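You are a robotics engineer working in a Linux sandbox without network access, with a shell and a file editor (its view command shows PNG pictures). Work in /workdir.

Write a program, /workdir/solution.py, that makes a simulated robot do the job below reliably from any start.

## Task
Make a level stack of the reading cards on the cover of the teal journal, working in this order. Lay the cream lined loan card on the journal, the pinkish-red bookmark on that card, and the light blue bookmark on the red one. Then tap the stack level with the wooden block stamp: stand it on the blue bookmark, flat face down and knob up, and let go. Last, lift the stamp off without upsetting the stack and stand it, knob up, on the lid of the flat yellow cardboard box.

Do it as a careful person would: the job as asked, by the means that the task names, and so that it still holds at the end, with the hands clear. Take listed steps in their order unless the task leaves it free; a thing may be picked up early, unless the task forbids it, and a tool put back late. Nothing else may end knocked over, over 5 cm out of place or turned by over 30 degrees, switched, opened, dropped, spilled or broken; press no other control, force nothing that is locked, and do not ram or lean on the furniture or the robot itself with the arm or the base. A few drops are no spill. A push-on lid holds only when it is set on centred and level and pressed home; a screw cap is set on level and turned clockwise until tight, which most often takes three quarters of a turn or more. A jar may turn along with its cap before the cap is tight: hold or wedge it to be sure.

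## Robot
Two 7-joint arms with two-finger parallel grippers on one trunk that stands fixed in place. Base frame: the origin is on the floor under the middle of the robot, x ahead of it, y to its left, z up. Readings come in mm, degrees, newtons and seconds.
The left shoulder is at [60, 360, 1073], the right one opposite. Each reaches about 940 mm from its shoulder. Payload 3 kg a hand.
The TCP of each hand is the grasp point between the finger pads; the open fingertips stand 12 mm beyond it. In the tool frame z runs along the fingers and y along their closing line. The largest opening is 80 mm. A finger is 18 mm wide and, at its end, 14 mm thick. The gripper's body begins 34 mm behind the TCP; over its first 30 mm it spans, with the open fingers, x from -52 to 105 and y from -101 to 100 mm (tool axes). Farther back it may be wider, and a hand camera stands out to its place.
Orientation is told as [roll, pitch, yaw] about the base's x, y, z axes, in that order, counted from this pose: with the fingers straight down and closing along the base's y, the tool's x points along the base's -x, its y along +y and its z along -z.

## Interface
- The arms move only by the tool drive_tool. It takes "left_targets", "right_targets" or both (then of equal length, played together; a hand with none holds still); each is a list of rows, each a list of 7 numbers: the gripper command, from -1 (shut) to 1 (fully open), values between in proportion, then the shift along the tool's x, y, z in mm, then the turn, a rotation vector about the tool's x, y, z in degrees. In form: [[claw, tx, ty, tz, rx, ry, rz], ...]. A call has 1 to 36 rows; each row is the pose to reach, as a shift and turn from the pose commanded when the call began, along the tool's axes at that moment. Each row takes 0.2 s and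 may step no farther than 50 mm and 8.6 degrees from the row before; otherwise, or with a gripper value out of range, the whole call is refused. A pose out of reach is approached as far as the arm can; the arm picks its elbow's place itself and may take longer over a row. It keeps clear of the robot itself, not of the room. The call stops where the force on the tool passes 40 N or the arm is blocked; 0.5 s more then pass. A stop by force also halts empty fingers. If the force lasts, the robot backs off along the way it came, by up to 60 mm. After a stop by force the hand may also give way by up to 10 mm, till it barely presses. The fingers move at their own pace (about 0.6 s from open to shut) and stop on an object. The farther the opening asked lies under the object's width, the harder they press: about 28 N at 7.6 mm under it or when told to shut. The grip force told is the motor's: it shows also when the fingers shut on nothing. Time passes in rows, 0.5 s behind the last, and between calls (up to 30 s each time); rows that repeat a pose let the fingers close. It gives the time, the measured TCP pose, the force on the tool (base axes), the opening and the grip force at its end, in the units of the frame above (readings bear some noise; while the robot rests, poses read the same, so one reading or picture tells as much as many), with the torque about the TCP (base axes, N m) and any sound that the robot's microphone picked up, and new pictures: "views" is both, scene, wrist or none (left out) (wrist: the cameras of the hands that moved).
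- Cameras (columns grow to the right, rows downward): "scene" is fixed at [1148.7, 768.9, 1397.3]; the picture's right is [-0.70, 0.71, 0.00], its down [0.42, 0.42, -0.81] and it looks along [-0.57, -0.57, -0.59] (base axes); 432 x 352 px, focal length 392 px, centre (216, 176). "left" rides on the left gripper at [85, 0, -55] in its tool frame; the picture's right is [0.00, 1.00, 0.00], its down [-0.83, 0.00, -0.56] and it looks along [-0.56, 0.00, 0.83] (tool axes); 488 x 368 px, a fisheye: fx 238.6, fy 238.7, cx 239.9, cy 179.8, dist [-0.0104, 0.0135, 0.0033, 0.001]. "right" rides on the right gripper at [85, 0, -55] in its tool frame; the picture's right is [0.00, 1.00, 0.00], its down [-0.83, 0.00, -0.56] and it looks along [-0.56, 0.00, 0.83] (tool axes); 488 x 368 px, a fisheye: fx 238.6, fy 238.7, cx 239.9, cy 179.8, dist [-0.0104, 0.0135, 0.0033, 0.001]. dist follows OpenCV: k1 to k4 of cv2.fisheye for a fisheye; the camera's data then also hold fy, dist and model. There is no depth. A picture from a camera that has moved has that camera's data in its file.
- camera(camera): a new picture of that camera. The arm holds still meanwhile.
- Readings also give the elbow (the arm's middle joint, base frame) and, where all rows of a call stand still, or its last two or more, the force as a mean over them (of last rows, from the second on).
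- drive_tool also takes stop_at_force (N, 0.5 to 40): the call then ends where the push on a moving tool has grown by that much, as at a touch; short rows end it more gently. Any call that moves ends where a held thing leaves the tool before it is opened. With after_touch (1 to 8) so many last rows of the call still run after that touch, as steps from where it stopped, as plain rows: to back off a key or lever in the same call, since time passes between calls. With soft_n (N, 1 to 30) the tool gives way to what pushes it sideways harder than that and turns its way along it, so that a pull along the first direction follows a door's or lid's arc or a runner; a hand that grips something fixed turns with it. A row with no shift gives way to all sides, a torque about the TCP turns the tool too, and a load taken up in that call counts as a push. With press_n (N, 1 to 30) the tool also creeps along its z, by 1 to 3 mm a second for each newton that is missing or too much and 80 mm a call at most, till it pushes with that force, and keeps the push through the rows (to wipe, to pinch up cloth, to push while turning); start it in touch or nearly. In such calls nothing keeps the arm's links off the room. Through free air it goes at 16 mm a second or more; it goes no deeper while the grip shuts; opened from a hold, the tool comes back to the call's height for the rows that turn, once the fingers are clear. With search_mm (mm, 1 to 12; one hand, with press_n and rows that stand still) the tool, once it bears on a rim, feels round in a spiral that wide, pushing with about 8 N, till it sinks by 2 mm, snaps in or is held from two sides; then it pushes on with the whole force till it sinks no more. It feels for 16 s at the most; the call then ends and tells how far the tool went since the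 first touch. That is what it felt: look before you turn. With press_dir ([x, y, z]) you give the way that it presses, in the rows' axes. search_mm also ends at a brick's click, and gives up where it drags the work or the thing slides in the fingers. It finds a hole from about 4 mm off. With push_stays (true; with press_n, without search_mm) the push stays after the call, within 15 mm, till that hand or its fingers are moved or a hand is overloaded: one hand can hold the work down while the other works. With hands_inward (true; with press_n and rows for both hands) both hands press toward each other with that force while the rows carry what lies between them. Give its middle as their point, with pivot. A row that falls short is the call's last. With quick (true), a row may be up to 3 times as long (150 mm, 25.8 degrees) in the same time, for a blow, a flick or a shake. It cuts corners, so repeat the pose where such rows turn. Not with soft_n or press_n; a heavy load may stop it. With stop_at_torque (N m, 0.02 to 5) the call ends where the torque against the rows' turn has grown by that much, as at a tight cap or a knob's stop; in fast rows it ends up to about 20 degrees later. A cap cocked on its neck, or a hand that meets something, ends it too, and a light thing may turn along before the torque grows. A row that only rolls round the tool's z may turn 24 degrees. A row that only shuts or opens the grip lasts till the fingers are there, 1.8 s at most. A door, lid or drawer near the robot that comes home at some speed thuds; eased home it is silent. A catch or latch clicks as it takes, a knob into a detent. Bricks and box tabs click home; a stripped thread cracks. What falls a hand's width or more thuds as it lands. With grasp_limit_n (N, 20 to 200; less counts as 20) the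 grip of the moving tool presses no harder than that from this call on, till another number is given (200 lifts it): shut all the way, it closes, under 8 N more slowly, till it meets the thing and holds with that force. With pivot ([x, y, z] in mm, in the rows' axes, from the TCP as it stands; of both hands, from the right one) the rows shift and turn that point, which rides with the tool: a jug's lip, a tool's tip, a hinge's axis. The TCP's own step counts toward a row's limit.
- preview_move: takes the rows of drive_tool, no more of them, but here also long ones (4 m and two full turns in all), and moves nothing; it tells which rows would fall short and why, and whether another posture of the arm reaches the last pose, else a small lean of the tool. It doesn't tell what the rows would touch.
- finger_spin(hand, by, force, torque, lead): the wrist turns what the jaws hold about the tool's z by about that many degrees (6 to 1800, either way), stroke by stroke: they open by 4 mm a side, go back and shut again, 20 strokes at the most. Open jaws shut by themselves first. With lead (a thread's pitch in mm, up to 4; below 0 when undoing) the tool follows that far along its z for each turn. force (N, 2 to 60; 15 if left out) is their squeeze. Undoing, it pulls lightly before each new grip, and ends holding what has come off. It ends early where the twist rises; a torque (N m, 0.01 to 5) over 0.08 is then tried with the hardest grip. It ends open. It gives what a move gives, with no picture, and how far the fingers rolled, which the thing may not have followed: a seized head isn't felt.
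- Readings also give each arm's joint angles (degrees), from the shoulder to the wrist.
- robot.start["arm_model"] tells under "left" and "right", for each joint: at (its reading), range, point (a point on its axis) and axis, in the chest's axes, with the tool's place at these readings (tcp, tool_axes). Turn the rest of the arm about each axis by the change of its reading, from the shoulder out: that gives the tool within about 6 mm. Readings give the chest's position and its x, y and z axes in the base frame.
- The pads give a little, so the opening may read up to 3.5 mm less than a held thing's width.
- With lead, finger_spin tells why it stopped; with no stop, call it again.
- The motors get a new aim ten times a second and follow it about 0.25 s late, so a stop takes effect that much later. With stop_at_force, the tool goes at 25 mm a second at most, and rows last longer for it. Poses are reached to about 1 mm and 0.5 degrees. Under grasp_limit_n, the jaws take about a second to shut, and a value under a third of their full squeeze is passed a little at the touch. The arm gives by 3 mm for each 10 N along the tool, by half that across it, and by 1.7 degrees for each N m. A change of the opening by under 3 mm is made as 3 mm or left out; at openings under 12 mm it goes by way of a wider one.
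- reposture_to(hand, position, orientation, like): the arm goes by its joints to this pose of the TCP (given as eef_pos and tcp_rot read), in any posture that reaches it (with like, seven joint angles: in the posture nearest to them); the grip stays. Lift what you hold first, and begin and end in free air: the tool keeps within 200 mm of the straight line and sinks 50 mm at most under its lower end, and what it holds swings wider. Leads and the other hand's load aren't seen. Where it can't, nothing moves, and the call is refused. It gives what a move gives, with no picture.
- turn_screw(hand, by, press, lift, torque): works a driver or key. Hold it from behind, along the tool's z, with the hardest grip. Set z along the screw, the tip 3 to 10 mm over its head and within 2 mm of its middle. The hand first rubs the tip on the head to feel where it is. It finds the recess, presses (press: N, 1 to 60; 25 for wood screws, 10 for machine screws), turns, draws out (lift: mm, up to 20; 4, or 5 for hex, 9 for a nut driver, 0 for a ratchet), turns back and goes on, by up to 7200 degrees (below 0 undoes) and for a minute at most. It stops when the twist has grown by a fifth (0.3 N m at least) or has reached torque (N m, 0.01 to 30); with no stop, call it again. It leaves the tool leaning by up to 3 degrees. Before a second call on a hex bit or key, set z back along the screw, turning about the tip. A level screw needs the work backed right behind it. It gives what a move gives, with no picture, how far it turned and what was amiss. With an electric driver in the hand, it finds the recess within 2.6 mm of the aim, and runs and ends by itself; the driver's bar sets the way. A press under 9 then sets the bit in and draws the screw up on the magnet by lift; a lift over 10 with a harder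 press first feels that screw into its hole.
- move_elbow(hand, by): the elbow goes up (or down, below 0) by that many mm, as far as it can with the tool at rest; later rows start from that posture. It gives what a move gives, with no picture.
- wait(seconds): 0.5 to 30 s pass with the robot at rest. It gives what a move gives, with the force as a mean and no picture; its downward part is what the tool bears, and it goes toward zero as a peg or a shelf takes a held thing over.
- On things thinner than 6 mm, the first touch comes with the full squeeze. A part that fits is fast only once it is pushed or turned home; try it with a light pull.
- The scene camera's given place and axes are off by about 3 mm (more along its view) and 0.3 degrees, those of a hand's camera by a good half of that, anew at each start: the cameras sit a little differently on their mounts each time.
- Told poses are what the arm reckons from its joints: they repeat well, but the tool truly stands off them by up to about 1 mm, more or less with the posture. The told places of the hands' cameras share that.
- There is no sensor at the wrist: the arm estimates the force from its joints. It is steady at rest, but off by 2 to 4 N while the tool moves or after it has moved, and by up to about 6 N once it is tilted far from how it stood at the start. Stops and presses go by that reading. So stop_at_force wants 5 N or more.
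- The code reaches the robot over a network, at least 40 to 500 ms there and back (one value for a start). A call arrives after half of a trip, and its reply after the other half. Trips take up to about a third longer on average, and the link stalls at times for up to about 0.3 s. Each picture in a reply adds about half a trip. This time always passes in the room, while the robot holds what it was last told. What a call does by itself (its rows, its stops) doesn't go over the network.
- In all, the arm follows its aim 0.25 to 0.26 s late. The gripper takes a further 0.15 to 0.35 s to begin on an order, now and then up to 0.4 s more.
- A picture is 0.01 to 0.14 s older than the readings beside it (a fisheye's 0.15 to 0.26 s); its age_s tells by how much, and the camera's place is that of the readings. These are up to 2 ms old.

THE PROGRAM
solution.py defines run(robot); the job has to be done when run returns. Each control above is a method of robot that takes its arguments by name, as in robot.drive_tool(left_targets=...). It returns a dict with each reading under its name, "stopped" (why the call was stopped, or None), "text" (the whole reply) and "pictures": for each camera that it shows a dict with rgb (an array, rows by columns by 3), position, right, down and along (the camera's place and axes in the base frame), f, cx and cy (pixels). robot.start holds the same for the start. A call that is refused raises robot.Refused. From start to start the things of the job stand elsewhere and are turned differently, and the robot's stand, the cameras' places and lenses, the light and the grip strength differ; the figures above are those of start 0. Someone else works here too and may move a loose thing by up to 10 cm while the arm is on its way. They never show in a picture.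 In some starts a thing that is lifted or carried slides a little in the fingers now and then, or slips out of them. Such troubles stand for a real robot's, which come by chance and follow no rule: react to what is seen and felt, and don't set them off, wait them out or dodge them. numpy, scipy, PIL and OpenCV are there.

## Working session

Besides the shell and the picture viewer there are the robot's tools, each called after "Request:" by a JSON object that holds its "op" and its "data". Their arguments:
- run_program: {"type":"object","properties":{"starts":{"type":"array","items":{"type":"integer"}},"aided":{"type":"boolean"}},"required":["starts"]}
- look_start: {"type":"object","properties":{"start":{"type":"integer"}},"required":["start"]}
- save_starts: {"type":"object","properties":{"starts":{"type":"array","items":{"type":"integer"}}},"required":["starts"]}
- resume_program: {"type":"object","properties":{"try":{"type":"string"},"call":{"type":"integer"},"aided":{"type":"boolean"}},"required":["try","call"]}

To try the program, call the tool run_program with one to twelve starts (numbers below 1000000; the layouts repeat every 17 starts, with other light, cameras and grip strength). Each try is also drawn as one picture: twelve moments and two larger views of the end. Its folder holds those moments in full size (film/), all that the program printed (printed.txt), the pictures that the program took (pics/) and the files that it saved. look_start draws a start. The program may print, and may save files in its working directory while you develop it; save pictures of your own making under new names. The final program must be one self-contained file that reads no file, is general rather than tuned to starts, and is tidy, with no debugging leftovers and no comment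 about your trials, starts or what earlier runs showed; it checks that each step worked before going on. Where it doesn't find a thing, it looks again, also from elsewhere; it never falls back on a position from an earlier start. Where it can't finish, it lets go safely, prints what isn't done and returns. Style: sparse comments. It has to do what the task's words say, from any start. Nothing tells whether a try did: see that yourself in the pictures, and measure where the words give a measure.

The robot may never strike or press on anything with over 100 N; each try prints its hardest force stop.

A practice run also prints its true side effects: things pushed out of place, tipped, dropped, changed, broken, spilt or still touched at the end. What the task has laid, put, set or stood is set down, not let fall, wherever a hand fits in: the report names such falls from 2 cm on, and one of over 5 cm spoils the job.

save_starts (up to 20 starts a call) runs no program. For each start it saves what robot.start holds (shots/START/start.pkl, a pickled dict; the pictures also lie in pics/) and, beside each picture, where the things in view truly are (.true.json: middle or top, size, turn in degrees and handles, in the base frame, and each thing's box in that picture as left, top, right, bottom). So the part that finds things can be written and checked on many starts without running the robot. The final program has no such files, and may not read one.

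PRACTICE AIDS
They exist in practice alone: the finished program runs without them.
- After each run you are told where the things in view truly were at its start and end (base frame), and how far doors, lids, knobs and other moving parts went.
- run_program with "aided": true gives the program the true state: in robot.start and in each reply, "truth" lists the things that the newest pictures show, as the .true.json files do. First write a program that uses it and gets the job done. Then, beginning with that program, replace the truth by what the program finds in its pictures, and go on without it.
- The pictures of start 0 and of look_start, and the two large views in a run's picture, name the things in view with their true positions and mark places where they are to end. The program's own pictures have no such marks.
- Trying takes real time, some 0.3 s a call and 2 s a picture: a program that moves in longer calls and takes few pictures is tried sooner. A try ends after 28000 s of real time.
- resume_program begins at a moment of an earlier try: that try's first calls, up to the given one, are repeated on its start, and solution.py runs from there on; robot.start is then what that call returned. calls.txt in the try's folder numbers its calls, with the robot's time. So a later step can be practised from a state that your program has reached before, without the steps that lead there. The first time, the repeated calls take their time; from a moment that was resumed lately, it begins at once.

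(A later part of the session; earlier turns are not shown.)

```bash
cd /workdir; cat src/e_job.py
```

```text
# ---------------------------------------------------------------- the job

STEPS = (('card', 'journal', 'lay the loan card on the journal'),
         ('red', 'card', 'lay the red bookmark on the card'),
         ('blue', 'red', 'lay the blue bookmark on the red one'),
         ('stamp', 'blue', 'tap the stack with the stamp'),
         ('stamp', 'box', 'stand the stamp on the box'))
SURVEY = np.array([(520, 200, 1090), (690, 140, 1050), (690, 340, 1050), (640, 540, 1050)], float)
WHOLE_DESK = (440, 1020, -720, 720)
MAX_ROUNDS, MAX_SETBACKS = 120, 17


def needed(value, complaint):
    if value is None:
        raise Setback(complaint)
    return value


class Job:
    def __init__(self, robot):
        self.robot = robot
        self.arms = [Arm(robot, side) for side in ('left', 'right')]
        self.desk, self.active = None, None
        self.done = self.moves = self.surveys = 0
        self.corrections = [0] * len(STEPS)

    # ------------------------------------------------------------ getting about

    def follow(self, arm, route):
        keys, loose = needed(route, f'the {arm.side} arm has no way to go')
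        if loose > 0:
            arm.move(*keys, step=20 if arm.held else 35, rest=1)
        elif not arm.creep(*keys, force=8):
            raise Setback(f'the {arm.side} arm met something')

    def activate(self, arm):
        if self.active not in (arm, None):
            self.park(self.active)
        self.active = arm

    def travel(self, arm, goal):
        self.activate(arm)
        route = self.desk.plan_route(arm, [goal])
        if route is None and not arm.held:
            self.straighten(arm)
            route = self.desk.plan_route(arm, [goal])
        self.follow(arm, route)

    def withdraw(self, arm):
        """Up and back to where the arm is free to change its posture."""
        self.activate(arm)
        goals = [np.array([x, y, 1010, *arm.pose[3:]]) for x in (410, 470)
                 for y in (arm.pose[1], (arm.pose[1] + arm.shoulder[1]) / 2)]
        try:
            self.follow(arm, self.desk.plan_route(arm, goals, np.inf))
        except Setback:
            if arm.pose[2] < self.desk.level + 150:
                raise

    def straighten(self, arm):
        self.withdraw(arm)
        arm.relax(np.array([450, arm.pose[1], 1010, 0, 0, 0]))

    def park(self, arm):
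        if abs(arm.joints[4]) > 70:
            self.straighten(arm)
        if not arm.is_at(arm.home):
            self.travel(arm, arm.home)
        arm.relax(arm.home)
        self.active = None

    # ------------------------------------------------------------ looking

    def survey(self):
        """Look over the whole desk with both hands, each time from somewhat different places."""
        aside = np.array([-35, 45, 10]) * (self.surveys % 3)
        views = [] if self.surveys else [arm.view(self.robot.start['pictures'][arm.side]) for arm in self.arms]
        self.surveys += 1
        for arm in self.arms:
            arm.open(WIDE)
            for at in SURVEY + aside:
                arm.move(np.array([*at * (1, arm.mirror, 1), 0, 0, 0]), step=45, rest=1)
                views.append(arm.look())
            arm.move(arm.home, step=45, rest=1)
            views.append(arm.look())
            arm.relax(arm.home)
        overview = View(self.robot.camera(camera='scene')['pictures']['scene'])
        dbg_survey(views, overview)  #DBG
        if self.desk is None:
            try:
                self.chart(desk_level(views), views, overview)
                level = self.feel_desk()
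            except Setback:
                self.desk = None
                raise
            self.chart(level, views, overview)
        else:
            self.take_stock(views, overview)

    def chart(self, level, views, overview):
        self.desk = Desk(level, needed(find_edge(views, level), 'the edge of the desk was not found'))
        self.desk.map_clutter(views + [overview])
        self.take_stock(views, overview)

    def take_stock(self, views, overview):
        desk = self.desk
        unseen = [name for name in ('box', 'journal', 'stamp', 'blue', 'red', 'card')
                  if not (desk.buried(name) or desk.recognise(name, views, WHOLE_DESK))]
        desk.map_clutter(views + [overview])
        not_due = set(STACK[self.done + 2:]) & set(desk.things)
        for name in unseen:
            if name not in not_due and not desk.riders(name):
                self.search(name)
                desk.map_clutter(views + [overview])

    def search(self, name):
        """Look from close by for a thing that the survey missed, all round where each hand last lost its hold."""
        for arm in self.arms:
            for slip, shift in product(arm.slips[-1:], corners((-90, 50), (-75, 75))):
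                pose = np.array([*slip + shift, self.desk.level + 125, 0, 0, 0])
                self.activate(arm)
                if route := self.desk.plan_route(arm, [pose]):
                    self.follow(arm, route)
                    if self.desk.recognise(name, [arm.look()], square(pose, 130)):
                        return
        raise Setback(f'not found: {name}')

    def feel_desk(self):
        desk = self.desk
        near = desk.things['card'].at
        arm = min(self.arms, key=lambda arm: norm(arm.shoulder - near))
        spot = needed(next(iter(desk.free_spots('stamp', [arm], near)), None), 'the desk has no clear place')[0]
        pose = raised(np.array([*spot.at, 0, 0, 0]), TIP)
        self.travel(arm, raised(pose, 50))
        arm.open(20)
        height = arm.touch(pose, 15, 15)
        arm.move(raised(pose, HOVER))
        return desk.level + needed(height, 'the desk was not felt') - .3

    def locate(self, arm, *names):
        """Find these things near where they were: from here, else from higher up and from the sides."""
        origin, views = arm.pose, []
        for shift in ((0, 0, 0), (-30, 0, 80), (-50, 110, 130), (-50, -110, 130)):
            if any(shift):
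                route = self.desk.plan_route(arm, [shifted(origin, shift)])
                if route is None:
                    continue
                self.follow(arm, route)
            views.append(arm.look())
            names = [name for name in names
                     if not self.desk.recognise(name, views[-1:], square(self.desk.things[name].at, 130))]
            if not names:
                break
        if len(views) > 1:
            self.travel(arm, origin)
        if names:
            raise Setback(f'not found: {", ".join(names)}')
        return views[0]

    def approach(self, name, planner):
        """Hover over the thing as the planner wants, and look, until it is where the plan took it to be."""
        for looks in range(5):
            plan, before = needed(planner(), f'there is no way to handle the {name}'), self.desk.things[name]
            dbg('plan', name, plan.arm.side, round(plan.cost, 1), plan.grip.round(), plan.opening, plan.goal.at.round(), round(plan.goal.yaw))  #DBG
            pose = plan.arm.unwound(before.place(plan.grip))
            if not plan.arm.is_at(backed(pose, HOVER)):
                self.travel(plan.arm, backed(pose, HOVER))
            elif looks:
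                return plan
            plan.arm.open(plan.opening)
            self.locate(plan.arm, name)
            if name not in self.desk.things or abs(self.desk.things[name].at[2] - before.at[2]) > 12:
                self.desk.mishaps.append(pose)
                raise Surprise
            if self.desk.things[name].agrees(before, 3 + 2 * looks):
                return plan
        raise Setback(f'the {name} does not keep still')

    # ------------------------------------------------------------ handling

    def shove(self, name, goals):
        plan = self.approach(name, lambda: self.desk.plan_shove(self.arms, name, goals))
        arm, thing = plan.arm, self.desk.things[name]
        path = arm.onward(drag_paths(thing, plan.goal, plan.grip, 5))
        arm.open(plan.opening)
        arm.move(backed(path[0], HOVER - 15))
        height, leaning = needed(arm.touch(path[0]), f'the {name} was not felt'), self.desk.props(thing)
        if height > (25 if leaning else 12):
            raise Setback(f'something is in the way over the {name}')
        base = [other.name for other in self.desk.beneath(thing)[:1]]
        force, step = 5 if plan.opening < WIDE else 7, 2 if leaning else 4.5
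        if not (arm.drive(arm.pose, rest=2, press_n=force)
                and arm.drive(*path[1:], step=step, turn=3, rest=1, press_n=force, stop_at_force=20)):
            self.desk.mishaps.append(path[0])
        thing.at = thing.at + (arm.pose - path[0])[:3] * (1, 1, 0)
        above = backed(arm.pose, HOVER)
        arm.drive(raised(arm.pose, 15), step=8)
        arm.move(above, step=15, rest=1)
        self.locate(arm, *base, name)

    def pick(self, arm, thing, grip):
        pose = arm.onward(thing.place(grip))
        arm.move(backed(pose, HOVER - 15))
        if thing.name in STAMPS:
            if not arm.creep(pose):
                raise Setback('the fingers met something beside the stamp')
        else:
            height = arm.touch(pose)
            if height is not None and height > 2.2:
                raise Setback(f'the fingers met something beside the {thing.name}')
            floor = pose[2] + 1 if thing.at[2] > self.desk.level + 1 or height is None else -np.inf
            arm.move(raised(arm.pose, max(.3, floor - arm.pose[2])))
        arm.take(thing, grip)
        arm.move(raised(arm.pose, CARRY + 5), step=8)

    def grip_now(self, arm, view):
        """The grip on a held bookmark as the picture shows it. Glare can mislead this, so corrections do without."""
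        grip = arm.grip
        if arm.held in STAMPS or self.corrections[self.done]:
            return grip
        seen = find_flat([arm.view(view.picture)], arm.held, square(arm.pose, 70), arm.pose[2] - grip[2])
        if seen is None:
            return grip
        seen.yaw = arm.pose[3] - grip[3] + wrap(seen.yaw - arm.pose[3] + grip[3])
        along, across, _ = seen.local(arm.pose[:3])
        dbg('in hand', round(along, 1), round(across, 1), round(arm.pose[3] - seen.yaw, 1), 'was', grip.round(1))  #DBG
        return np.array([along, *grip[1:]]) if abs(across) < 8 and abs(along) < 70 else grip

    def put(self, arm, goals, *base):
        """Set the held thing down at one of the goals, which move with the named base thing."""
        name = arm.held
        for looks in range(6):
            plan = needed(self.desk.plan_put(arm, arm.grip[None], 0, goals(), 2 * looks),
                          f'there is no way to set the {name} down')
            pose = arm.unwound(plan.goal.place(arm.grip))
            if looks and arm.is_at(raised(pose, CARRY)):
                break
            self.travel(arm, raised(pose, CARRY))
            arm.grip = self.grip_now(arm, self.locate(arm, *base))
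        else:
            raise Setback(f'the place for the {name} does not keep still')
        self.set_down(arm, plan.goal, *base)

    def set_down(self, arm, goal, *base):
        pose = arm.onward(goal.place(arm.grip))
        arm.move(raised(pose, CARRY - 4))
        needed(arm.touch(pose, below=25), f'the {goal.name} was not felt to arrive')
        arm.move(raised(arm.pose, .4))
        arm.open(OPENING[goal.name])
        self.desk.things[goal.name] = goal
        arm.move(backed(arm.pose, HOVER), step=12, rest=2)
        self.locate(arm, *base, goal.name)

    def carry(self, name, goals, *base):
        plan = self.approach(name, lambda: self.desk.plan_carry(self.arms, name, goals()))
        self.pick(plan.arm, self.desk.things[name], plan.grip)
        self.put(plan.arm, goals, *base)

    def set_aside(self, name, *finishers):
        desk = self.desk
        spots = desk.free_spots(name, finishers, desk.things[name].at)
        if name == 'stamp' or desk.plan_carry(self.arms, name, spots):
            self.carry(name, lambda: spots)
        else:
            self.shove(name, spots + [(goal, cost + self.moves) for goal, cost in desk.nudges(name)])

    def bring(self, name, support):
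        """One move that gets a bookmark or the stamp onto the support, or makes that possible."""
        desk = self.desk
        if desk.plan_carry(self.arms, name, desk.goals_on(name, support)):
            self.carry(name, lambda: desk.goals_on(name, support), 'box' if support == 'box' else 'journal')
            return
        finisher = min(self.arms, key=lambda arm: norm(arm.shoulder - desk.things[support].at))
        aside = desk.free_spots('stamp', [finisher], desk.things['stamp'].at)
        stamp_first = self.stamp_hinders(name, support) and desk.plan_carry(self.arms, 'stamp', aside)
        self.set_aside('stamp' if stamp_first else name, finisher)

    def stamp_hinders(self, name, support):
        desk, thing = self.desk, self.desk.things[name]

        def possible():
            return [desk.plan_carry(self.arms, name, [(thing, 0)]) is not None,
                    any(desk.plan_put(arm, *holding_grips(thing), desk.goals_on(name, support)) for arm in self.arms)]
        if name == 'stamp':
            return False
        with_stamp, stamp = possible(), desk.things.pop('stamp')
        without = possible()
        desk.things['stamp'] = stamp
        return with_stamp != without

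    def stand_up(self):
        """One move that gets the fallen stamp nearer to standing."""
        desk = self.desk
        fallen = desk.things[FALLEN]
        plan = desk.plan_righting(self.arms, fallen)
        if plan is None or plan.cost > BAD:
            spots = [(spot, cost + there.cost) for spot, cost in desk.free_spots(FALLEN, [], fallen.at, 12)
                     if (there := desk.plan_righting(self.arms, spot)) and (plan is None or there.cost < plan.cost - 5)]
            if plan is None or desk.plan_carry(self.arms, FALLEN, spots):
                self.carry(FALLEN, lambda: spots)
                return
        plan = self.approach(FALLEN, lambda: desk.plan_righting(self.arms, desk.things[FALLEN]))
        arm, upright = plan.arm, righting_grips(desk.things[FALLEN], plan.grip[4])[1]
        self.pick(arm, desk.things[FALLEN], plan.grip)
        plan = desk.plan_righting([arm], desk.things[FALLEN])
        arm.move(arm.onward(plan.goal.place(upright)), turn=4)
        del desk.things[FALLEN]
        desk.things['stamp'], arm.held, arm.grip = plan.goal, 'stamp', upright
        below = replace(plan.goal, at=np.array([*plan.goal.at[:2], desk.level]))
        if desk.can_lower(arm, below):
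            self.set_down(arm, below)
        else:
            spots = desk.free_spots('stamp', [arm], below.at, 20)
            self.put(arm, lambda: spots)

    # ------------------------------------------------------------ the card

    def bring_card(self):
        """One move that gets the card nearer to lying square on the journal."""
        desk = self.desk
        card, journal = desk.things['card'], desk.things['journal']
        if journal.bears(card):
            self.shove('card', [(Thing('card', journal.top, journal.yaw), 0)])
            return
        card = Thing('card', card.at, desk.heading + wrap(card.yaw - desk.heading))
        slants = [card.yaw] if abs(card.yaw - desk.heading) < 35 else []
        ready = [(card, -1 - self.moves)] if slants and norm(desk.jutting(card.at, card.yaw).at - card.at) < 7 else []
        slants += [yaw for yaw in desk.heading + np.arange(-28, 29, 14) if abs(yaw - card.yaw) > 7]
        places = [(desk.jutting(card.at + aside * unit(desk.heading + 90), yaw),
                   abs(aside) / 80 + abs(yaw - desk.heading) / 30 + (1 + self.moves) * (yaw != card.yaw))
                  for aside in range(-280, 281, 40) for yaw in slants]
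        places = [(place, cost) for place, cost in places if desk.room(place.outline(20), 'card').min() > 15]
        plans = desk.plan_edge_grips(self.arms, ready + places, desk.goals_on('card', 'journal'))
        dbg('edge grips', [(round(p.cost, 1), p.goal.at[1].round(), round(p.goal.yaw)) for p in plans[:4]], plans and plans[0].grip.round())  #DBG
        if plans and plans[0].goal is card:
            self.lay_card(plans[0].arm, card, plans[0].grip)
            return
        # Turning takes the fingers wide apart, and so has to be done further in.
        goals = {id(plan.goal): (Thing('card', plan.goal.at + (plan.goal.yaw != card.yaw) * 65 * unit(desk.heading),
                                       plan.goal.yaw), plan.cost - plans[0].cost) for plan in plans[::-1]}
        goals = sorted(goals.values(), key=lambda goal: goal[1])[:6]
        self.shove('card', goals if desk.plan_shove(self.arms, 'card', goals) else desk.nudges('card'))

    def lay_card(self, arm, card, posture):
        take, lift, _ = map(card.place, card_keys(arm.mirror))
        self.withdraw(arm)
        arm.open(30)
        try:
            arm.reposture(take[0], posture)
        except self.robot.Refused:
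            self.desk.mishaps += [take[2]] * 2
            return
        arm.move(take[1], step=20, rest=1)
        if not arm.creep(take[2]):
            raise Setback('the fingers met something at the card')
        arm.take(card)
        arm.move(*lift[1:], step=10, turn=4)
        self.put_card(arm, lambda: self.desk.goals_on('card', 'journal'), 'journal')

    def put_card(self, arm, goals, *base):
        desk = self.desk
        for looks in range(6):
            costs, best = desk.plan_lay(arm, [arm.pose], [arm.joints], goals(), 2 * looks)
            dbg('lay', costs.round(1), best[0].at.round(), round(best[0].yaw))  #DBG
            if not np.isfinite(costs[0]):
                raise Setback('there is no way to lay the card down')
            hover, down, steep, back, out = best[0].place(card_keys(arm.mirror)[2])
            if looks and arm.is_at(hover):
                break
            self.travel(arm, hover)
            self.locate(arm, *base)
        else:
            raise Setback('the journal does not keep still')
        arm.move(hover, down, step=5, rest=1)
        for opening in (14, 30, 55, WIDE):
            arm.open(opening)
        desk.things['card'] = best[0]
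        arm.move(steep, back, step=3, turn=2)
        arm.move(out, step=15)
        self.straighten(arm)
        self.inspect(*base, 'card')

    def inspect(self, *names):
        """Look at these things from close above the last one."""
        thing, plans = self.desk.things[names[-1]], []
        grips, extra = tip_grips((0,), thing.size[2], range(0, 360, 45), (-30, 0, 30))
        for arm in self.arms:
            costs = extra + self.desk.rate_grips(arm, thing, raised(grips, 10), WIDE)[0]
            plans.append(Plan(costs.min(), arm, grips[costs.argmin()], thing, WIDE))
        plan = needed(cheapest(plans), f'there is no way to look at the {thing.name}')
        self.travel(plan.arm, backed(plan.arm.unwound(thing.place(plan.grip)), HOVER))
        self.locate(plan.arm, *names)

    # ------------------------------------------------------------ the whole

    def holds(self, step, allowance=0.):
        name, support, _ = STEPS[step]
        return self.desk.rests_on(name, support, min(1 + .6 * self.corrections[step], 2.2) + allowance)

    def advance(self):
        desk, height = self.desk, min(self.done, 3)
        if FALLEN in desk.things:
            self.stand_up()
        elif height and not self.holds(height - 1, .8):
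            self.done, self.moves = height - 1, 0
        elif self.holds(self.done):
            self.done, self.moves = self.done + 1, 0
            dbg('DONE', self.done)  #DBG
        else:
            self.make_move(*STEPS[self.done][:2])
            if height and not desk.riders(STACK[height]):
                self.inspect('journal', STACK[height])

    def make_move(self, name, support):
        desk = self.desk
        thing = (desk.riders(name) + [desk.things[name]])[0]
        self.moves += 1
        self.corrections[self.done] += thing.name == name and desk.things[support].bears(thing)
        leaning = thing.name != 'stamp' and desk.props(thing)
        if leaning and desk.plan_shove(self.arms, thing.name, nudges := desk.nudges(thing.name)):
            self.shove(thing.name, nudges)
        elif thing.name != name:
            self.set_aside(thing.name)
        elif name == 'card':
            self.bring_card()
        else:
            self.bring(name, support)

    def let_go(self, arm):
        """Set down whatever the hand holds, open it and lift it clear."""
        if arm.held:
            spots = self.desk.free_spots(arm.held, [arm], arm.pose[:3])
            with suppress(Setback):
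                if arm.held == 'card':
                    self.put_card(arm, lambda: spots)
                else:
                    self.put(arm, lambda: spots)
        if arm.held:
            arm.creep(raised(arm.pose, -400))
        arm.open(max(arm.opening, 60))
        for away in (backed, raised):
            with suppress(Setback):
                arm.move(away(arm.pose, 50), step=10)

    def recover(self):
        arm = self.active
        if arm and self.desk:
            self.desk.mishaps.append(arm.pose)
            self.let_go(arm)
            self.park(arm)

    def work(self):
        setbacks, lost = 0, True
        for _ in range(MAX_ROUNDS):
            try:
                if lost:
                    self.recover()
                    if setbacks > MAX_SETBACKS:
                        break
                    self.survey()
                    lost = False
                if self.done == len(STEPS):
                    break
                with suppress(Surprise):
                    self.advance()
            except (Setback, self.robot.Refused) as trouble:
                print('Setback:', trouble)
                setbacks, lost = setbacks + 1, True
        with suppress(Setback, self.robot.Refused):
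            if self.active and self.active.held:
                self.let_go(self.active)
            if self.active:
                self.park(self.active)
        for *_, step in STEPS[self.done:]:
            print('Not done:', step)


def run(robot):
    Job(robot).work()
```

```bash
cd /workdir; cat src/d_plan.py
```

```text
# ---------------------------------------------------------------- planning

STACK = ('journal', 'card', 'red', 'blue')
BOOKMARKS, STAMPS = ('red', 'blue'), ('stamp', FALLEN)
BOTTOM_UP = ('box', *STACK, *STAMPS)
BASES = ('journal', 'box')
HOVER, CARRY, OVERHANG = 70, 20, 42
OPENING = {'red': 52, 'blue': 52, 'stamp': 60, FALLEN: 42}
# Spheres (x, y, z, radius) round the gripper's body, its camera and the wrist, in the tool's axes.
BODY = np.array([(0, y, -54, 22) for y in range(-80, 81, 32)] + [(0, y, -80, 30) for y in range(-72, 73, 36)]
                + [(-36, 0, -52, 20), (-36, 0, -80, 20), (55, 0, -70, 14), (90, -12, -58, 22), (90, 12, -58, 22),
                   (0, 65, -125, 35), (0, 0, -130, 60), (0, 0, -190, 55), (0, 0, -245, 55)], float)


def finger_points(opening):
    return np.array([(x, side * (opening / 2 + y), z) for side in (-1, 1) for x in (-9, 0, 9)
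                     for y, z in ((0, TIP), (FINGER, TIP), (FINGER, -5), (25, -22))], float)


def fingertips(poses, opening):
    return tool_points(poses, finger_points(opening)[1::4])


def tip_grips(places, height, yaws, pitches):
    """Poses in a thing's axes with the lowest edge of the fingertips at this height, and what each costs."""
    grips = corners(places, (0,), (height,), yaws, pitches, (0,))
    costs = abs(grips[:, 0]) / 20 + abs(grips[:, 4]) / 5
    return shifted(backed(grips, TIP), np.outer(9 * abs(np.sin(np.radians(grips[:, 4]))), UP)), costs


def holding_grips(thing):
    if thing.name in BOOKMARKS:
        return tip_grips((-40, -20, 0, 20, 40), 0, (0, 180), (-15, 0, 15))
    if thing.name == 'stamp':
        grips = corners((0,), (0,), (KNOB_HEIGHT,), range(0, 360, 15), (-50, -40, -30, -15, 0, 15, 30, 40, 50), (0,))
        return grips, abs(grips[:, 4]) / 20
    # Where to hold a fallen stamp: ball, neck, block and the block's ends; how turned, how deep, at what cost.
    holds = [(thing.stem(0), (-35, 0, 35), (10, 6), 0),
             (thing.stem(24), (0,), (10, 6), 1),
             (thing.stem(49), (0,), (10, -7), 2),
             *((thing.stem(49) + side * thing.lean[0], (90,), (6, -7), 3) for side in (-26, 26))]
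    grips, costs = [], []
    for point, yaws, reaches, cost in holds:
        for reach, extra in zip(reaches, (0, 6)):
            if thing.distance(thing.world(point - (reach - 5) * UP)) < 0:
                turns = np.ravel([yaws, np.add(yaws, 180)])
                grips.append(shifted(tip_grips((0,), -reach, turns, range(-36, 37, 12))[0], point))
                costs.append(cost + extra + abs(grips[-1][:, 4]) / 8)
    grips = np.vstack(grips)
    parts = np.vstack([BODY, np.pad(finger_points(OPENING[FALLEN]), ((0, 0), (0, 1)))])
    free = (thing.distance(tool_points(thing.place(grips), parts[:, :3])) - parts[:, 3]).min(1) > 3
    return grips, np.where(free, np.hstack(costs), np.inf)


def righting_grips(fallen, pitch):
    """One hold on the knob, in the axes of the stamp while it lies and once it is swung near enough upright."""
    lying = (*fallen.stem(0) + UP, 0, pitch, 0)
    return backed(np.array([lying, (0, 0, KNOB_HEIGHT, -90, pitch + min(fallen.tilt, 90), 0)]), 4)


def card_grip(side, slope, lift):
    """The pose in the card's axes that holds its near end, sloping down to a far end this much lifted."""
    length, angle = SIZE['card'][0], np.radians(slope)
    at = np.array([length / 2, 0, lift]) + (length - TIP) * np.array([-np.cos(angle), 0, np.sin(angle)])
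    return np.array([*at, 90 * side, 0, side * (slope - 90)])


def card_keys(side):
    """Key poses in the card's axes: to take it at the desk's edge, to raise it, and to lay it down."""
    grip, steep = card_grip(side, 0, .9), card_grip(side, 45, 0)
    take = [shifted(steep, (-70, 0, 120)), backed(grip, 38), grip]
    lift = [grip, card_grip(side, 16, 3), card_grip(side, 32, 5), card_grip(side, 32, SIZE['journal'][2] + CARRY)]
    lower_tip = tool_points(steep, np.array([[0, side * (WIDE / 2 + FINGER), TIP]]))[0]
    steep = shifted(steep, (2 - SIZE['card'][0] / 2, 0, 3) - lower_tip)
    lay = [card_grip(side, 32, CARRY), card_grip(side, 32, 1.5), steep, shifted(steep, (-25, 0, 0)),
           shifted(steep, (-35, 0, 70))]
    return np.array(take), np.array(lift), shifted(np.array(lay), (-4, 0, 0))


def drag_paths(thing, goal, grips, count):
    """Poses that drag a flat thing to the goal. It lags in a turn, so they turn further than it has to."""
    turn = wrap(goal.yaw - thing.yaw)
    turn += turn / 5 + np.clip(turn / 2, -4, 4)
    return np.stack([Thing(thing.name, thing.toward(goal, share).at, thing.yaw + share * turn).place(grips)
                     for share in np.linspace(0, 1, count)], -2)


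@dataclass
class Plan:
    cost: float
    arm: Arm
    grip: np.ndarray
    goal: Thing
    opening: float


def cheapest(plans):
    return min((plan for plan in plans if np.isfinite(plan.cost)), key=lambda plan: plan.cost, default=None)


class Desk:
    """What is known of the desk and the things on it, and what moves among them cost."""

    def __init__(self, level, edge):
        self.level, (self.edge, self.heading) = level, edge
        self.things, self.clutter, self.mishaps = {}, None, []

    def map_clutter(self, views):
        self.clutter = Clutter(views, self.level, (self.edge, self.heading), self.things.values())

    def inside(self, points):
        return (points - self.edge) @ unit(self.heading)

    def room(self, points, *skipped):
        distances = [thing.distance(points) for name, thing in self.things.items() if name not in skipped]
        return np.min(distances or [np.full(points.shape[:-1], np.inf)], 0)

    def beneath(self, thing):
        lower = [self.things[name] for name in BOTTOM_UP[:BOTTOM_UP.index(thing.name)] if name in self.things]
        return [other for other in lower if other.bears(thing) and thing.name != 'journal']

    def props(self, thing):
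        """The things on whose rim this one may be leaning."""
        return [other for other in map(self.things.get, BASES)
                if other and other.margin(thing.outline(6)).min() < 4 and not other.bears(thing)]

    def riders(self, name):
        """The things that lie across or close beside this one on the journal, the topmost first."""
        thing, *later = map(self.things.get, BOTTOM_UP[BOTTOM_UP.index(name):])
        if thing is None or thing.at[2] < self.level + 8:
            return []
        return [other for other in later[::-1]
                if other and thing.overlaps(other, 20 if self.beneath(other) or self.props(other) else 0)]

    def buried(self, name):
        """Whether too little of the thing shows to tell where it is."""
        return any(name == 'card' or self.things[name].bears(rider) for rider in self.riders(name))

    def floor(self, points, reach=0):
        """The height of the desk under the points, or of what lies flat on it within this reach."""
        heights = np.full(points.shape[:-1], self.level)
        for thing in self.things.values():
            if thing.name not in STAMPS:
                heights = np.maximum(heights, thing.top[2] * (thing.margin(points) < reach))
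        return heights

    def could_rest(self, poses):
        """Whether a stamp in these poses has its ball or its block down on something, and neither inside it."""
        ball, axes = poses[:, :3], stamp_axes(poses[:, 3:])
        block = ball - (KNOB_HEIGHT - BLOCK[2] / 2) * axes[:, 2]
        lowest_corner = block[:, 2] - abs(axes[..., 2]) @ BLOCK / 2
        ball_free = (ball[:, 2] > self.floor(ball, -5) + 9) | (self.inside(ball) < 0)
        block_free = (block[:, 2] > self.floor(block, -5) + 8) & (lowest_corner > self.level - 9)
        down = (ball[:, 2] < self.floor(ball, 13) + 17) | (block[:, 2] < self.floor(block) + 34)
        return ball_free & block_free & down & (self.inside(block) > -10)

    def recognise_stamp(self, views, window):
        """Look for the stamp standing, and for a fallen one near where it was or where something went wrong."""
        def remoteness(points):
            return np.min([norm((points - place[:3])[..., :2]) for place in [known.at, *self.mishaps]], 0)
        known, close = self.things.get('stamp') or self.things.get(FALLEN), len(views) == 1
        grid = ground(*window, self.level, 2 if close else 3)
        grid = grid[self.clutter.distance(grid + KNOB_HEIGHT * UP) > KNOB_RADIUS]
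        grid[:, 2] = self.floor(grid)
        score, pose = find_stamp(views, grid[self.inside(grid) > 0] + KNOB_HEIGHT * UP)
        if known and score:
            score -= .08 * ramp(remoteness(pose[:3]), 130, 230)
        stamp = Thing('stamp', pose[:3] - KNOB_HEIGHT * UP, pose[5]) if score > (.4 if close else .35) else None
        if known and score < .55:
            grid = grid[remoteness(grid) < 170][::1 + close]
            other, pose = find_stamp(views, np.vstack([grid + rise * UP for rise in range(-7, 70, 5)]), self.could_rest)
            confirms = other and known.name == FALLEN and norm(pose[:3] - known.ball) < 12
            if other > max(1.3 * score, .51 - .1 * confirms if close else .3):
                ball, (yaw, tilt, roll) = pose[:3], pose[3:]
                if abs(tilt) < 17:
                    stamp = Thing('stamp', np.array([*ball[:2], self.floor(ball)]), yaw + roll)
                elif abs(tilt) > 30 or stamp is None:
                    stamp = FallenStamp.with_ball_at(ball, yaw, tilt, roll)
                    if abs(stamp.at[2] - self.floor(stamp.at)) < 7:
                        stamp.at[2] = self.floor(stamp.at)
        if stamp is None:
            return False
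        if known and known.name == stamp.name == 'stamp':
            stamp.yaw = known.yaw + wrap(stamp.yaw - known.yaw)
            if close and norm(stamp.at - known.at) < 13:
                # A low view tells little about how far off it stands.
                sight = views[0].eye - stamp.top
                stamp.at[:2] = known.toward(stamp, (sight[2] / norm(sight)) ** 2).at[:2]
        if known:
            del self.things[known.name]
        self.things[stamp.name] = stamp
        return True

    def recognise(self, name, views, window):
        """Look for the thing in the window and on what it may lie on. What lies on the journal moves with it."""
        def find(window, level, roll=0):
            partly_hidden = name == 'card' and level > self.level + 8 and 'journal' in self.things
            thing = find_flat(spine_side(views, self.things['journal']) if partly_hidden else views,
                              name, window, level, known, roll)
            return thing if thing and (not roll or self.props(thing)) else None
        if name in STAMPS:
            return self.recognise_stamp(views, window)
        known = self.things.get(name)
        if 'stamp' in self.things:
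            stamp = self.things['stamp']
            outline = np.vstack([corners((-.5, .5), (-.5, .5), (0, .3)), corners((-.2, .2), (-.4, .4), (1,))])
            views = [view.without(stamp.world(outline * stamp.size)) for view in views]
        bases = [self.things[base] for base in BASES if base in self.things and name not in BASES]
        places = [(window, self.level)] + [(square(base.at, 80), base.top[2]) for base in bases]
        if name in BOOKMARKS:
            places += [(square(base.at, 110), self.level, roll) for roll in (35, 60) for base in bases]
        if known and known.at[2] > self.level + 1:
            places.insert(0, (square(known.at, 50), known.at[2]))
        thing = next(filter(None, (find(*place) for place in places)), None)
        if thing is None:
            return False
        for base in bases:
            if base.overlaps(thing) and not base.bears(thing):
                on_top = find(square(thing.at, 50), base.top[2])
                thing = on_top if on_top and base.bears(on_top) else thing
        level = max([self.level] + [other.top[2] for other in self.beneath(thing)])
        if abs(level - thing.at[2]) > 2:
            thing = find(square(thing.at, 50), level) or thing
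        thing.at[2] = level
        if known:
            thing.yaw = known.yaw + wrap(thing.yaw - known.yaw)
        for rider in self.things.values():
            if name == 'journal' and known and rider.at[2] > known.top[2] - 1 and known.bears(rider):
                rider.at, rider.yaw = thing.world(known.local(rider.at)), rider.yaw + thing.yaw - known.yaw
        self.things[name] = thing
        return True

    def rests_on(self, name, support, slack):
        thing, below = self.things[name], self.things[support]
        along, across, rise = abs(below.local(thing.at) - below.size[2] * UP)
        if support == 'box':
            along, across = along / 1.5, across / 2
        askew = 0 if name == 'stamp' else abs(wrap(thing.yaw - below.yaw))
        return rise < 1 and max(along / 10, across / 6, askew / 6) < slack

    def rate(self, arm, paths, joints, opening, name=None, supports=(), limit=BAD):
        """For each path: its cost, its least room toward unknown things and the joint angles at its end.
        The named thing is left out, and the fingers and their load may touch the supports."""
        joints, strain, pivots = arm.trace(paths, joints)
        tips = tool_points(paths, np.vstack([finger_points(opening), arm.load]))
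        forearm = np.linspace(pivots[..., 4, :], pivots[..., 3, :], 4, axis=-2)
        body = np.concatenate([tool_points(paths, BODY[:, :3]), forearm], -2)
        radii = np.append(BODY[:, 3], [68] * 4)
        from_desk = np.maximum(-self.inside(body), body[..., 2] - self.level)
        parked = np.linspace(arm.shoulder, arm.home[:3], 5) * (1, -1, 1)
        from_parked_arm = norm(np.minimum(body[..., None, :] - parked, (np.inf, np.inf, 0))).min(-1) - 80
        room = np.minimum((np.min([self.room(body, name), from_desk, from_parked_arm], 0) - radii).min(-1),
                          self.room(tips, name, *supports).min(-1))
        loose = np.minimum((self.clutter.distance(body) - radii).min(-1), self.clutter.distance(tips).min(-1))
        hard = strain + penalty(room - 2, 15)
        costs = hard + 3 * np.log1p(penalty(loose, 25, 2))
        return np.where(hard.max(1) < limit, costs.max(1) + costs.mean(1), np.inf), loose.min(1), joints[:, -1]

    def distrust(self, poses):
        """A cost for poses like those in which something went wrong."""
        return sum(6 * np.exp(-norm((poses - pose) / np.repeat((60, 40), 3)) ** 2) for pose in self.mishaps)

    def rate_grips(self, arm, thing, grips, opening):
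        poses = arm.unwound(thing.place(grips))
        paths = filled(np.stack([backed(poses, HOVER), poses], 1), 2)
        supports = [other.name for other in self.beneath(thing)]
        costs = self.rate(arm, paths, arm.usual_joints(poses), opening, thing.name, supports)[0]
        return costs + self.distrust(poses) + norm(poses - arm.pose) / 150, poses

    def plan_put(self, arm, grips, costs, goals, inertia=0):
        plans = []
        for goal, extra in goals:
            total, poses = self.rate_grips(arm, goal, grips, OPENING[goal.name])
            total += costs + extra + inertia * ramp(norm(poses - arm.pose), 25, 40)
            plans.append(Plan(total.min(), arm, grips[total.argmin()], goal, OPENING[goal.name]))
        return cheapest(plans)

    def can_lower(self, arm, goal):
        pose = arm.onward(goal.place(arm.grip))
        path = filled([(arm.pose, pose, backed(pose, HOVER))], 4)
        cost = self.rate(arm, path, arm.joints, OPENING[goal.name], goal.name)[0]
        outline = goal.outline(8) + UP
        return cost[0] < BAD and min(self.inside(outline).min(), self.clutter.distance(outline).min()) > 12

    def plan_carry(self, arms, name, goals):
        grips, extra = holding_grips(self.things[name])
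        plans = []
        for arm in arms:
            costs = extra + self.rate_grips(arm, self.things[name], grips, OPENING[name])[0]
            usable = np.isfinite(costs)
            if usable.any():
                plans.append(self.plan_put(arm, grips[usable], costs[usable], goals))
        return cheapest(filter(None, plans))

    def plan_righting(self, arms, fallen):
        """Take the fallen stamp by its knob and swing it upright, to a goal in the air."""
        plans = []
        supports = [name for name, other in self.things.items()
                    if other.top[2] < fallen.ball[2] - 9 and other.margin(fallen.ball) < 60]
        over = np.array([*fallen.ball[:2], self.floor(fallen.ball, 60) + CARRY])
        goals = [Thing('stamp', over, fallen.yaw + 90 + turn) for turn in range(-150, 151, 30)]
        for arm in arms:
            for pitch in arm.grip[4:5] if arm.held else np.array([0, 7]) - min(fallen.tilt, 90) / 2:
                grip, upright = righting_grips(fallen, pitch)
                pose = fallen.place(grip)
                lead = [] if arm.held else [backed(pose, HOVER), pose]
                paths = filled([(*lead, raised(pose, CARRY), goal.place(upright)) for goal in goals], 6)
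                paths += (arm.onward(pose) if arm.held else arm.unwound(pose)) - pose
                joints = arm.trace(filled([(arm.pose, paths[0, 0])], 12), arm.joints)[0][0, -1]
                costs = self.rate(arm, paths, joints, OPENING[FALLEN], FALLEN, supports, np.inf if arm.held else BAD)[0]
                costs += (norm(paths[:, 0] - arm.pose) + norm(paths[:, -1] - paths[:, 0])) / 150
                costs += self.distrust(paths[0, 6])
                plans.append(Plan(costs.min(), arm, grip, goals[costs.argmin()], OPENING[FALLEN]))
        return cheapest(plans)

    def shoving_grips(self, thing, goal, opening):
        """Fingertips on top of the flat thing, or better behind its edge where that is high enough."""
        places = (0,) if opening == WIDE else range(-50, 51, 25)
        yaws = (0, 90, 180, 270) if opening + 2 * FINGER < thing.size[1] else (90, 270)
        grips, costs = tip_grips(places, thing.size[2], yaws, (-35, -20, 0, 20, 35))
        props, way = self.props(thing), bearing(thing.local(goal.at))
        for prop in props:
            # Pressed near the rim that it leans on, it would tip up on edge.
            costs += 16 * ramp(prop.margin(fingertips(thing.place(grips), opening)).min(1), 50, 0)
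        if thing.name in BOOKMARKS and not self.beneath(thing) and abs(wrap(way, 90)) + abs(goal.yaw - thing.yaw) < 8:
            behind = -unit(way).round() * (thing.size / 2 + (opening / 2 + FINGER + 12, 13, 0))
            grips = np.vstack([grips, shifted(tip_grips((0,), 0, yaws, (0,))[0], behind)])
            costs = np.append(costs + 5, np.zeros(len(yaws)))
        offsets = range(-12, 13, 4) if props else (0,)
        return (np.vstack([shifted(grips, (0, y, 0)) for y in offsets]),
                np.hstack([costs + (y / 7) ** 2 for y in offsets]))

    def plan_shove(self, arms, name, goals):
        """Fingertips drag or push the flat thing; only wide ones can turn it."""
        thing, plans = self.things[name], []
        props, supports = self.props(thing), [other.name for other in self.beneath(thing)]
        others = [other for other in self.things.values() if other.name not in (name, *supports)]
        supports += [prop.name for prop in props]
        for goal, extra in goals:
            rims = np.array([thing.toward(goal, share).outline(10) + UP / 2 for share in np.linspace(0, 1, 7)])
            for room, scale in [(other.margin(rims), BAD) for other in others] + [(self.clutter.distance(rims), 4)]:
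                extra += penalty(room[1:].min() + max(0, 10 - room[0].min()), 20, scale)
            for arm, opening in product(arms if extra < 2 * BAD else (), (WIDE, 20)):
                grips, costs = self.shoving_grips(thing, goal, opening)
                paths = drag_paths(thing, goal, grips, 7)
                paths += arm.unwound(paths[:, :1]) - paths[:, :1]
                tips = fingertips(paths, opening)
                costs += np.where(self.inside(tips).min((1, 2)) > 8, extra, np.inf) + self.distrust(paths[:, 0])
                costs += sum(penalty(prop.margin(tips).min((1, 2)).clip(0), 6, 2 * BAD) for prop in props)
                paths = np.concatenate([backed(paths[:, :1], HOVER), paths], 1)
                costs += self.rate(arm, paths, arm.usual_joints(paths[:, 0]), opening, name, supports)[0]
                costs += norm(paths[:, 0] - arm.pose) / 150 + (opening < WIDE) * abs(wrap(goal.yaw - thing.yaw))
                plans.append(Plan(costs.min(), arm, grips[costs.argmin()], goal, opening))
        return cheapest(plans)

    def plan_lay(self, arm, leads, joints, goals, inertia=0):
        """For each run of lead poses and its first posture: the cost of laying the card after it, and where."""
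        places = [Thing('card', goal.at, self.heading + wrap(goal.yaw - self.heading, 360)) for goal, _ in goals]
        lay = card_keys(arm.mirror)[2]
        paths = filled([np.vstack([lead, place.place(lay)]) for lead, place in product(leads, places)], 4)
        costs = self.rate(arm, paths, np.repeat(joints, len(places), 0), WIDE, 'card', ['journal'])[0]
        costs += inertia * (abs(paths[:, -1, 3] - paths[:, 0, 3]) > 15)
        costs = costs.reshape(len(leads), -1) + [extra for _, extra in goals]
        return costs.min(1), [places[i] for i in costs.argmin(1)]

    def plan_edge_grips(self, arms, cards, goals, count=12):
        """Ways to take the card where it juts over the edge and lay it. Their grip is the posture to come in with."""
        plans = []
        for arm in arms:
            take, lift, _ = card_keys(arm.mirror)
            tries = [(card, extra, (0, 45, elbow, 148, wrist, 100, -90))
                     for card, extra in cards for elbow in (-25, -5, 15) for wrist in (-140, 140)]
            paths = filled([card.place(take[::-1]) for card, _, _ in tries], 5)
            joints = arm.solve(paths[:, 0], np.array([seed for *_, seed in tries], float), 40)[0]
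            costs, _, entries = self.rate(arm, paths, joints, 30, 'card')
            costs += self.distrust(paths[:, 0])
            order = np.argsort(costs + [extra for _, extra, _ in tries])
            order = order[np.isfinite(costs[order])]
            few = [i for sign in (-1, 1) for i in order[joints[order, 4] * sign > 0][:count]]
            if few:
                costs[few] += self.plan_lay(arm, [tries[i][0].place(lift) for i in few], joints[few], goals)[0]
                plans += [Plan(costs[i] + tries[i][1], arm, entries[i], tries[i][0], 30) for i in few]
        return sorted((plan for plan in plans if np.isfinite(plan.cost)), key=lambda plan: plan.cost)

    def jutting(self, at, yaw):
        """The card moved square to the edge until it juts out by OVERHANG."""
        depth = (SIZE['card'][0] / 2 - OVERHANG) * np.cos(np.radians(yaw - self.heading))
        return Thing('card', at + (depth - self.inside(at)) * unit(self.heading), yaw)

    def plan_route(self, arm, goals, limit=1.5 * BAD):
        """Key poses of the best way to one of the goals and its room toward unknown things, or None."""
        start, tumbles = arm.pose, arm.held in STAMPS
        inward = ((0, 0), (50, 0), (100, 0)) if tumbles else ((0, 0),)
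        direct = product((0,), (False,), inward, (.5,))
        detours = product((0, 30, 70, 130, 210), (False, True), (*inward, (-70, 0), (-170, 0), (-60, 110), (-60, -110)),
                          (0, .5, 1))
        for options, good in ((direct, 2), (detours, np.inf)):
            routes = []
            for goal, (rise, level, aside, turned) in product(goals, options):
                first, last = raised(start, rise), raised(goal, rise)
                if level:
                    first[2] = last[2] = max(first[2], last[2])
                middle = shifted((first + last) / 2, (*aside, 0))
                middle[3:] = first[3:] + turned * (last[3:] - first[3:])
                routes.append([start, first, middle, last, goal])
            routes = np.array(routes)
            paths = filled(routes, 7)
            costs, loose, _ = self.rate(arm, paths, arm.joints, arm.opening, arm.held, limit=limit)
            if costs.min() < good:
                costs += norm(np.diff(routes, axis=1)).sum(1) / 200
                if arm.held:
                    from_edge = self.inside(tool_points(paths, arm.load)).mean(2)
                    costs += routes[..., 2].max(1) / 40 + 4 * ramp(from_edge.min(1), 30, 0)
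                    costs += 12 * tumbles * ramp(from_edge, 150, 40).mean(1)
                dbg('route', len(routes), routes[costs.argmin()][1:4, :4].round().tolist(), costs.min().round(1), loose[costs.argmin()].round())  #DBG
                return routes[costs.argmin()][1:], loose[costs.argmin()]
        return None

    def goals_on(self, name, support):
        """Ways for the thing to lie on the middle of the support, each with a cost for lying askew."""
        below = self.things[support]
        turns = range(0, 360, 180 if name in BOOKMARKS else 30)
        return [(Thing(name, below.top, below.yaw + turn), (support != 'box') * abs(wrap(turn)) / 10) for turn in turns]

    def free_spots(self, name, arms, near, count=8):
        """Clear places on the desk for the thing, near a point and in easy reach of the arms, each with a cost."""
        thing = self.things[name]
        spots = [Thing(name, self.edge + depth * unit(self.heading) + along * unit(self.heading + 90), yaw)
                 for depth, along in product(range(60, 241, 30), range(-540, 541, 30))
                 for yaw in (thing.yaw, self.heading, self.heading + 90)]
        rims = np.array([spot.outline(20) + UP for spot in spots])
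        places = np.array([spot.at for spot in spots])
        room = np.minimum(self.room(rims, name), self.clutter.distance(rims)).min(1)
        costs = (penalty(room, 100 if name == 'stamp' else 50) + penalty(self.inside(rims).min(1), 25)
                 + norm(places - near) / 150 + np.where(room > 15, 0, np.inf))
        for arm in arms:
            costs += penalty(780 - norm((places - arm.shoulder)[:, :2]), 80)
        return [(replace(thing, at=spots[i].at, yaw=spots[i].yaw + turn), costs[i]) for i in np.argsort(costs)[:count]
                if np.isfinite(costs[i]) for turn in (0, 180)]

    def nudges(self, name, count=16):
        """Places close by that give the flat thing more room, each with a cost."""
        thing, goals = self.things[name], []
        for reach, way in product((30, 55, 85, 120, 170), range(0, 360, 18)):
            goal = Thing(name, thing.world(reach * unit(way)), thing.yaw)
            rims = np.array([thing.toward(goal, share).outline(10) for share in (0, .3, .6, 1)])
            room = np.min([other.margin(rims) for other in self.things.values() if other is not thing], 0)
            if self.inside(goal.at) > 22 and room.min() > min(room[0].min(), 8) - 5:
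                cramped = penalty(np.minimum(room[-1], self.clutter.distance(rims[-1] + UP)), 35)
                effort = reach / 80 + 12 * (name in BOOKMARKS and way % 90 > 0)
                goals.append((goal, effort + cramped.mean() + cramped.max() / 4 + penalty(self.inside(goal.at), 60)))
        return sorted(goals, key=lambda goal: goal[1])[:count]
```

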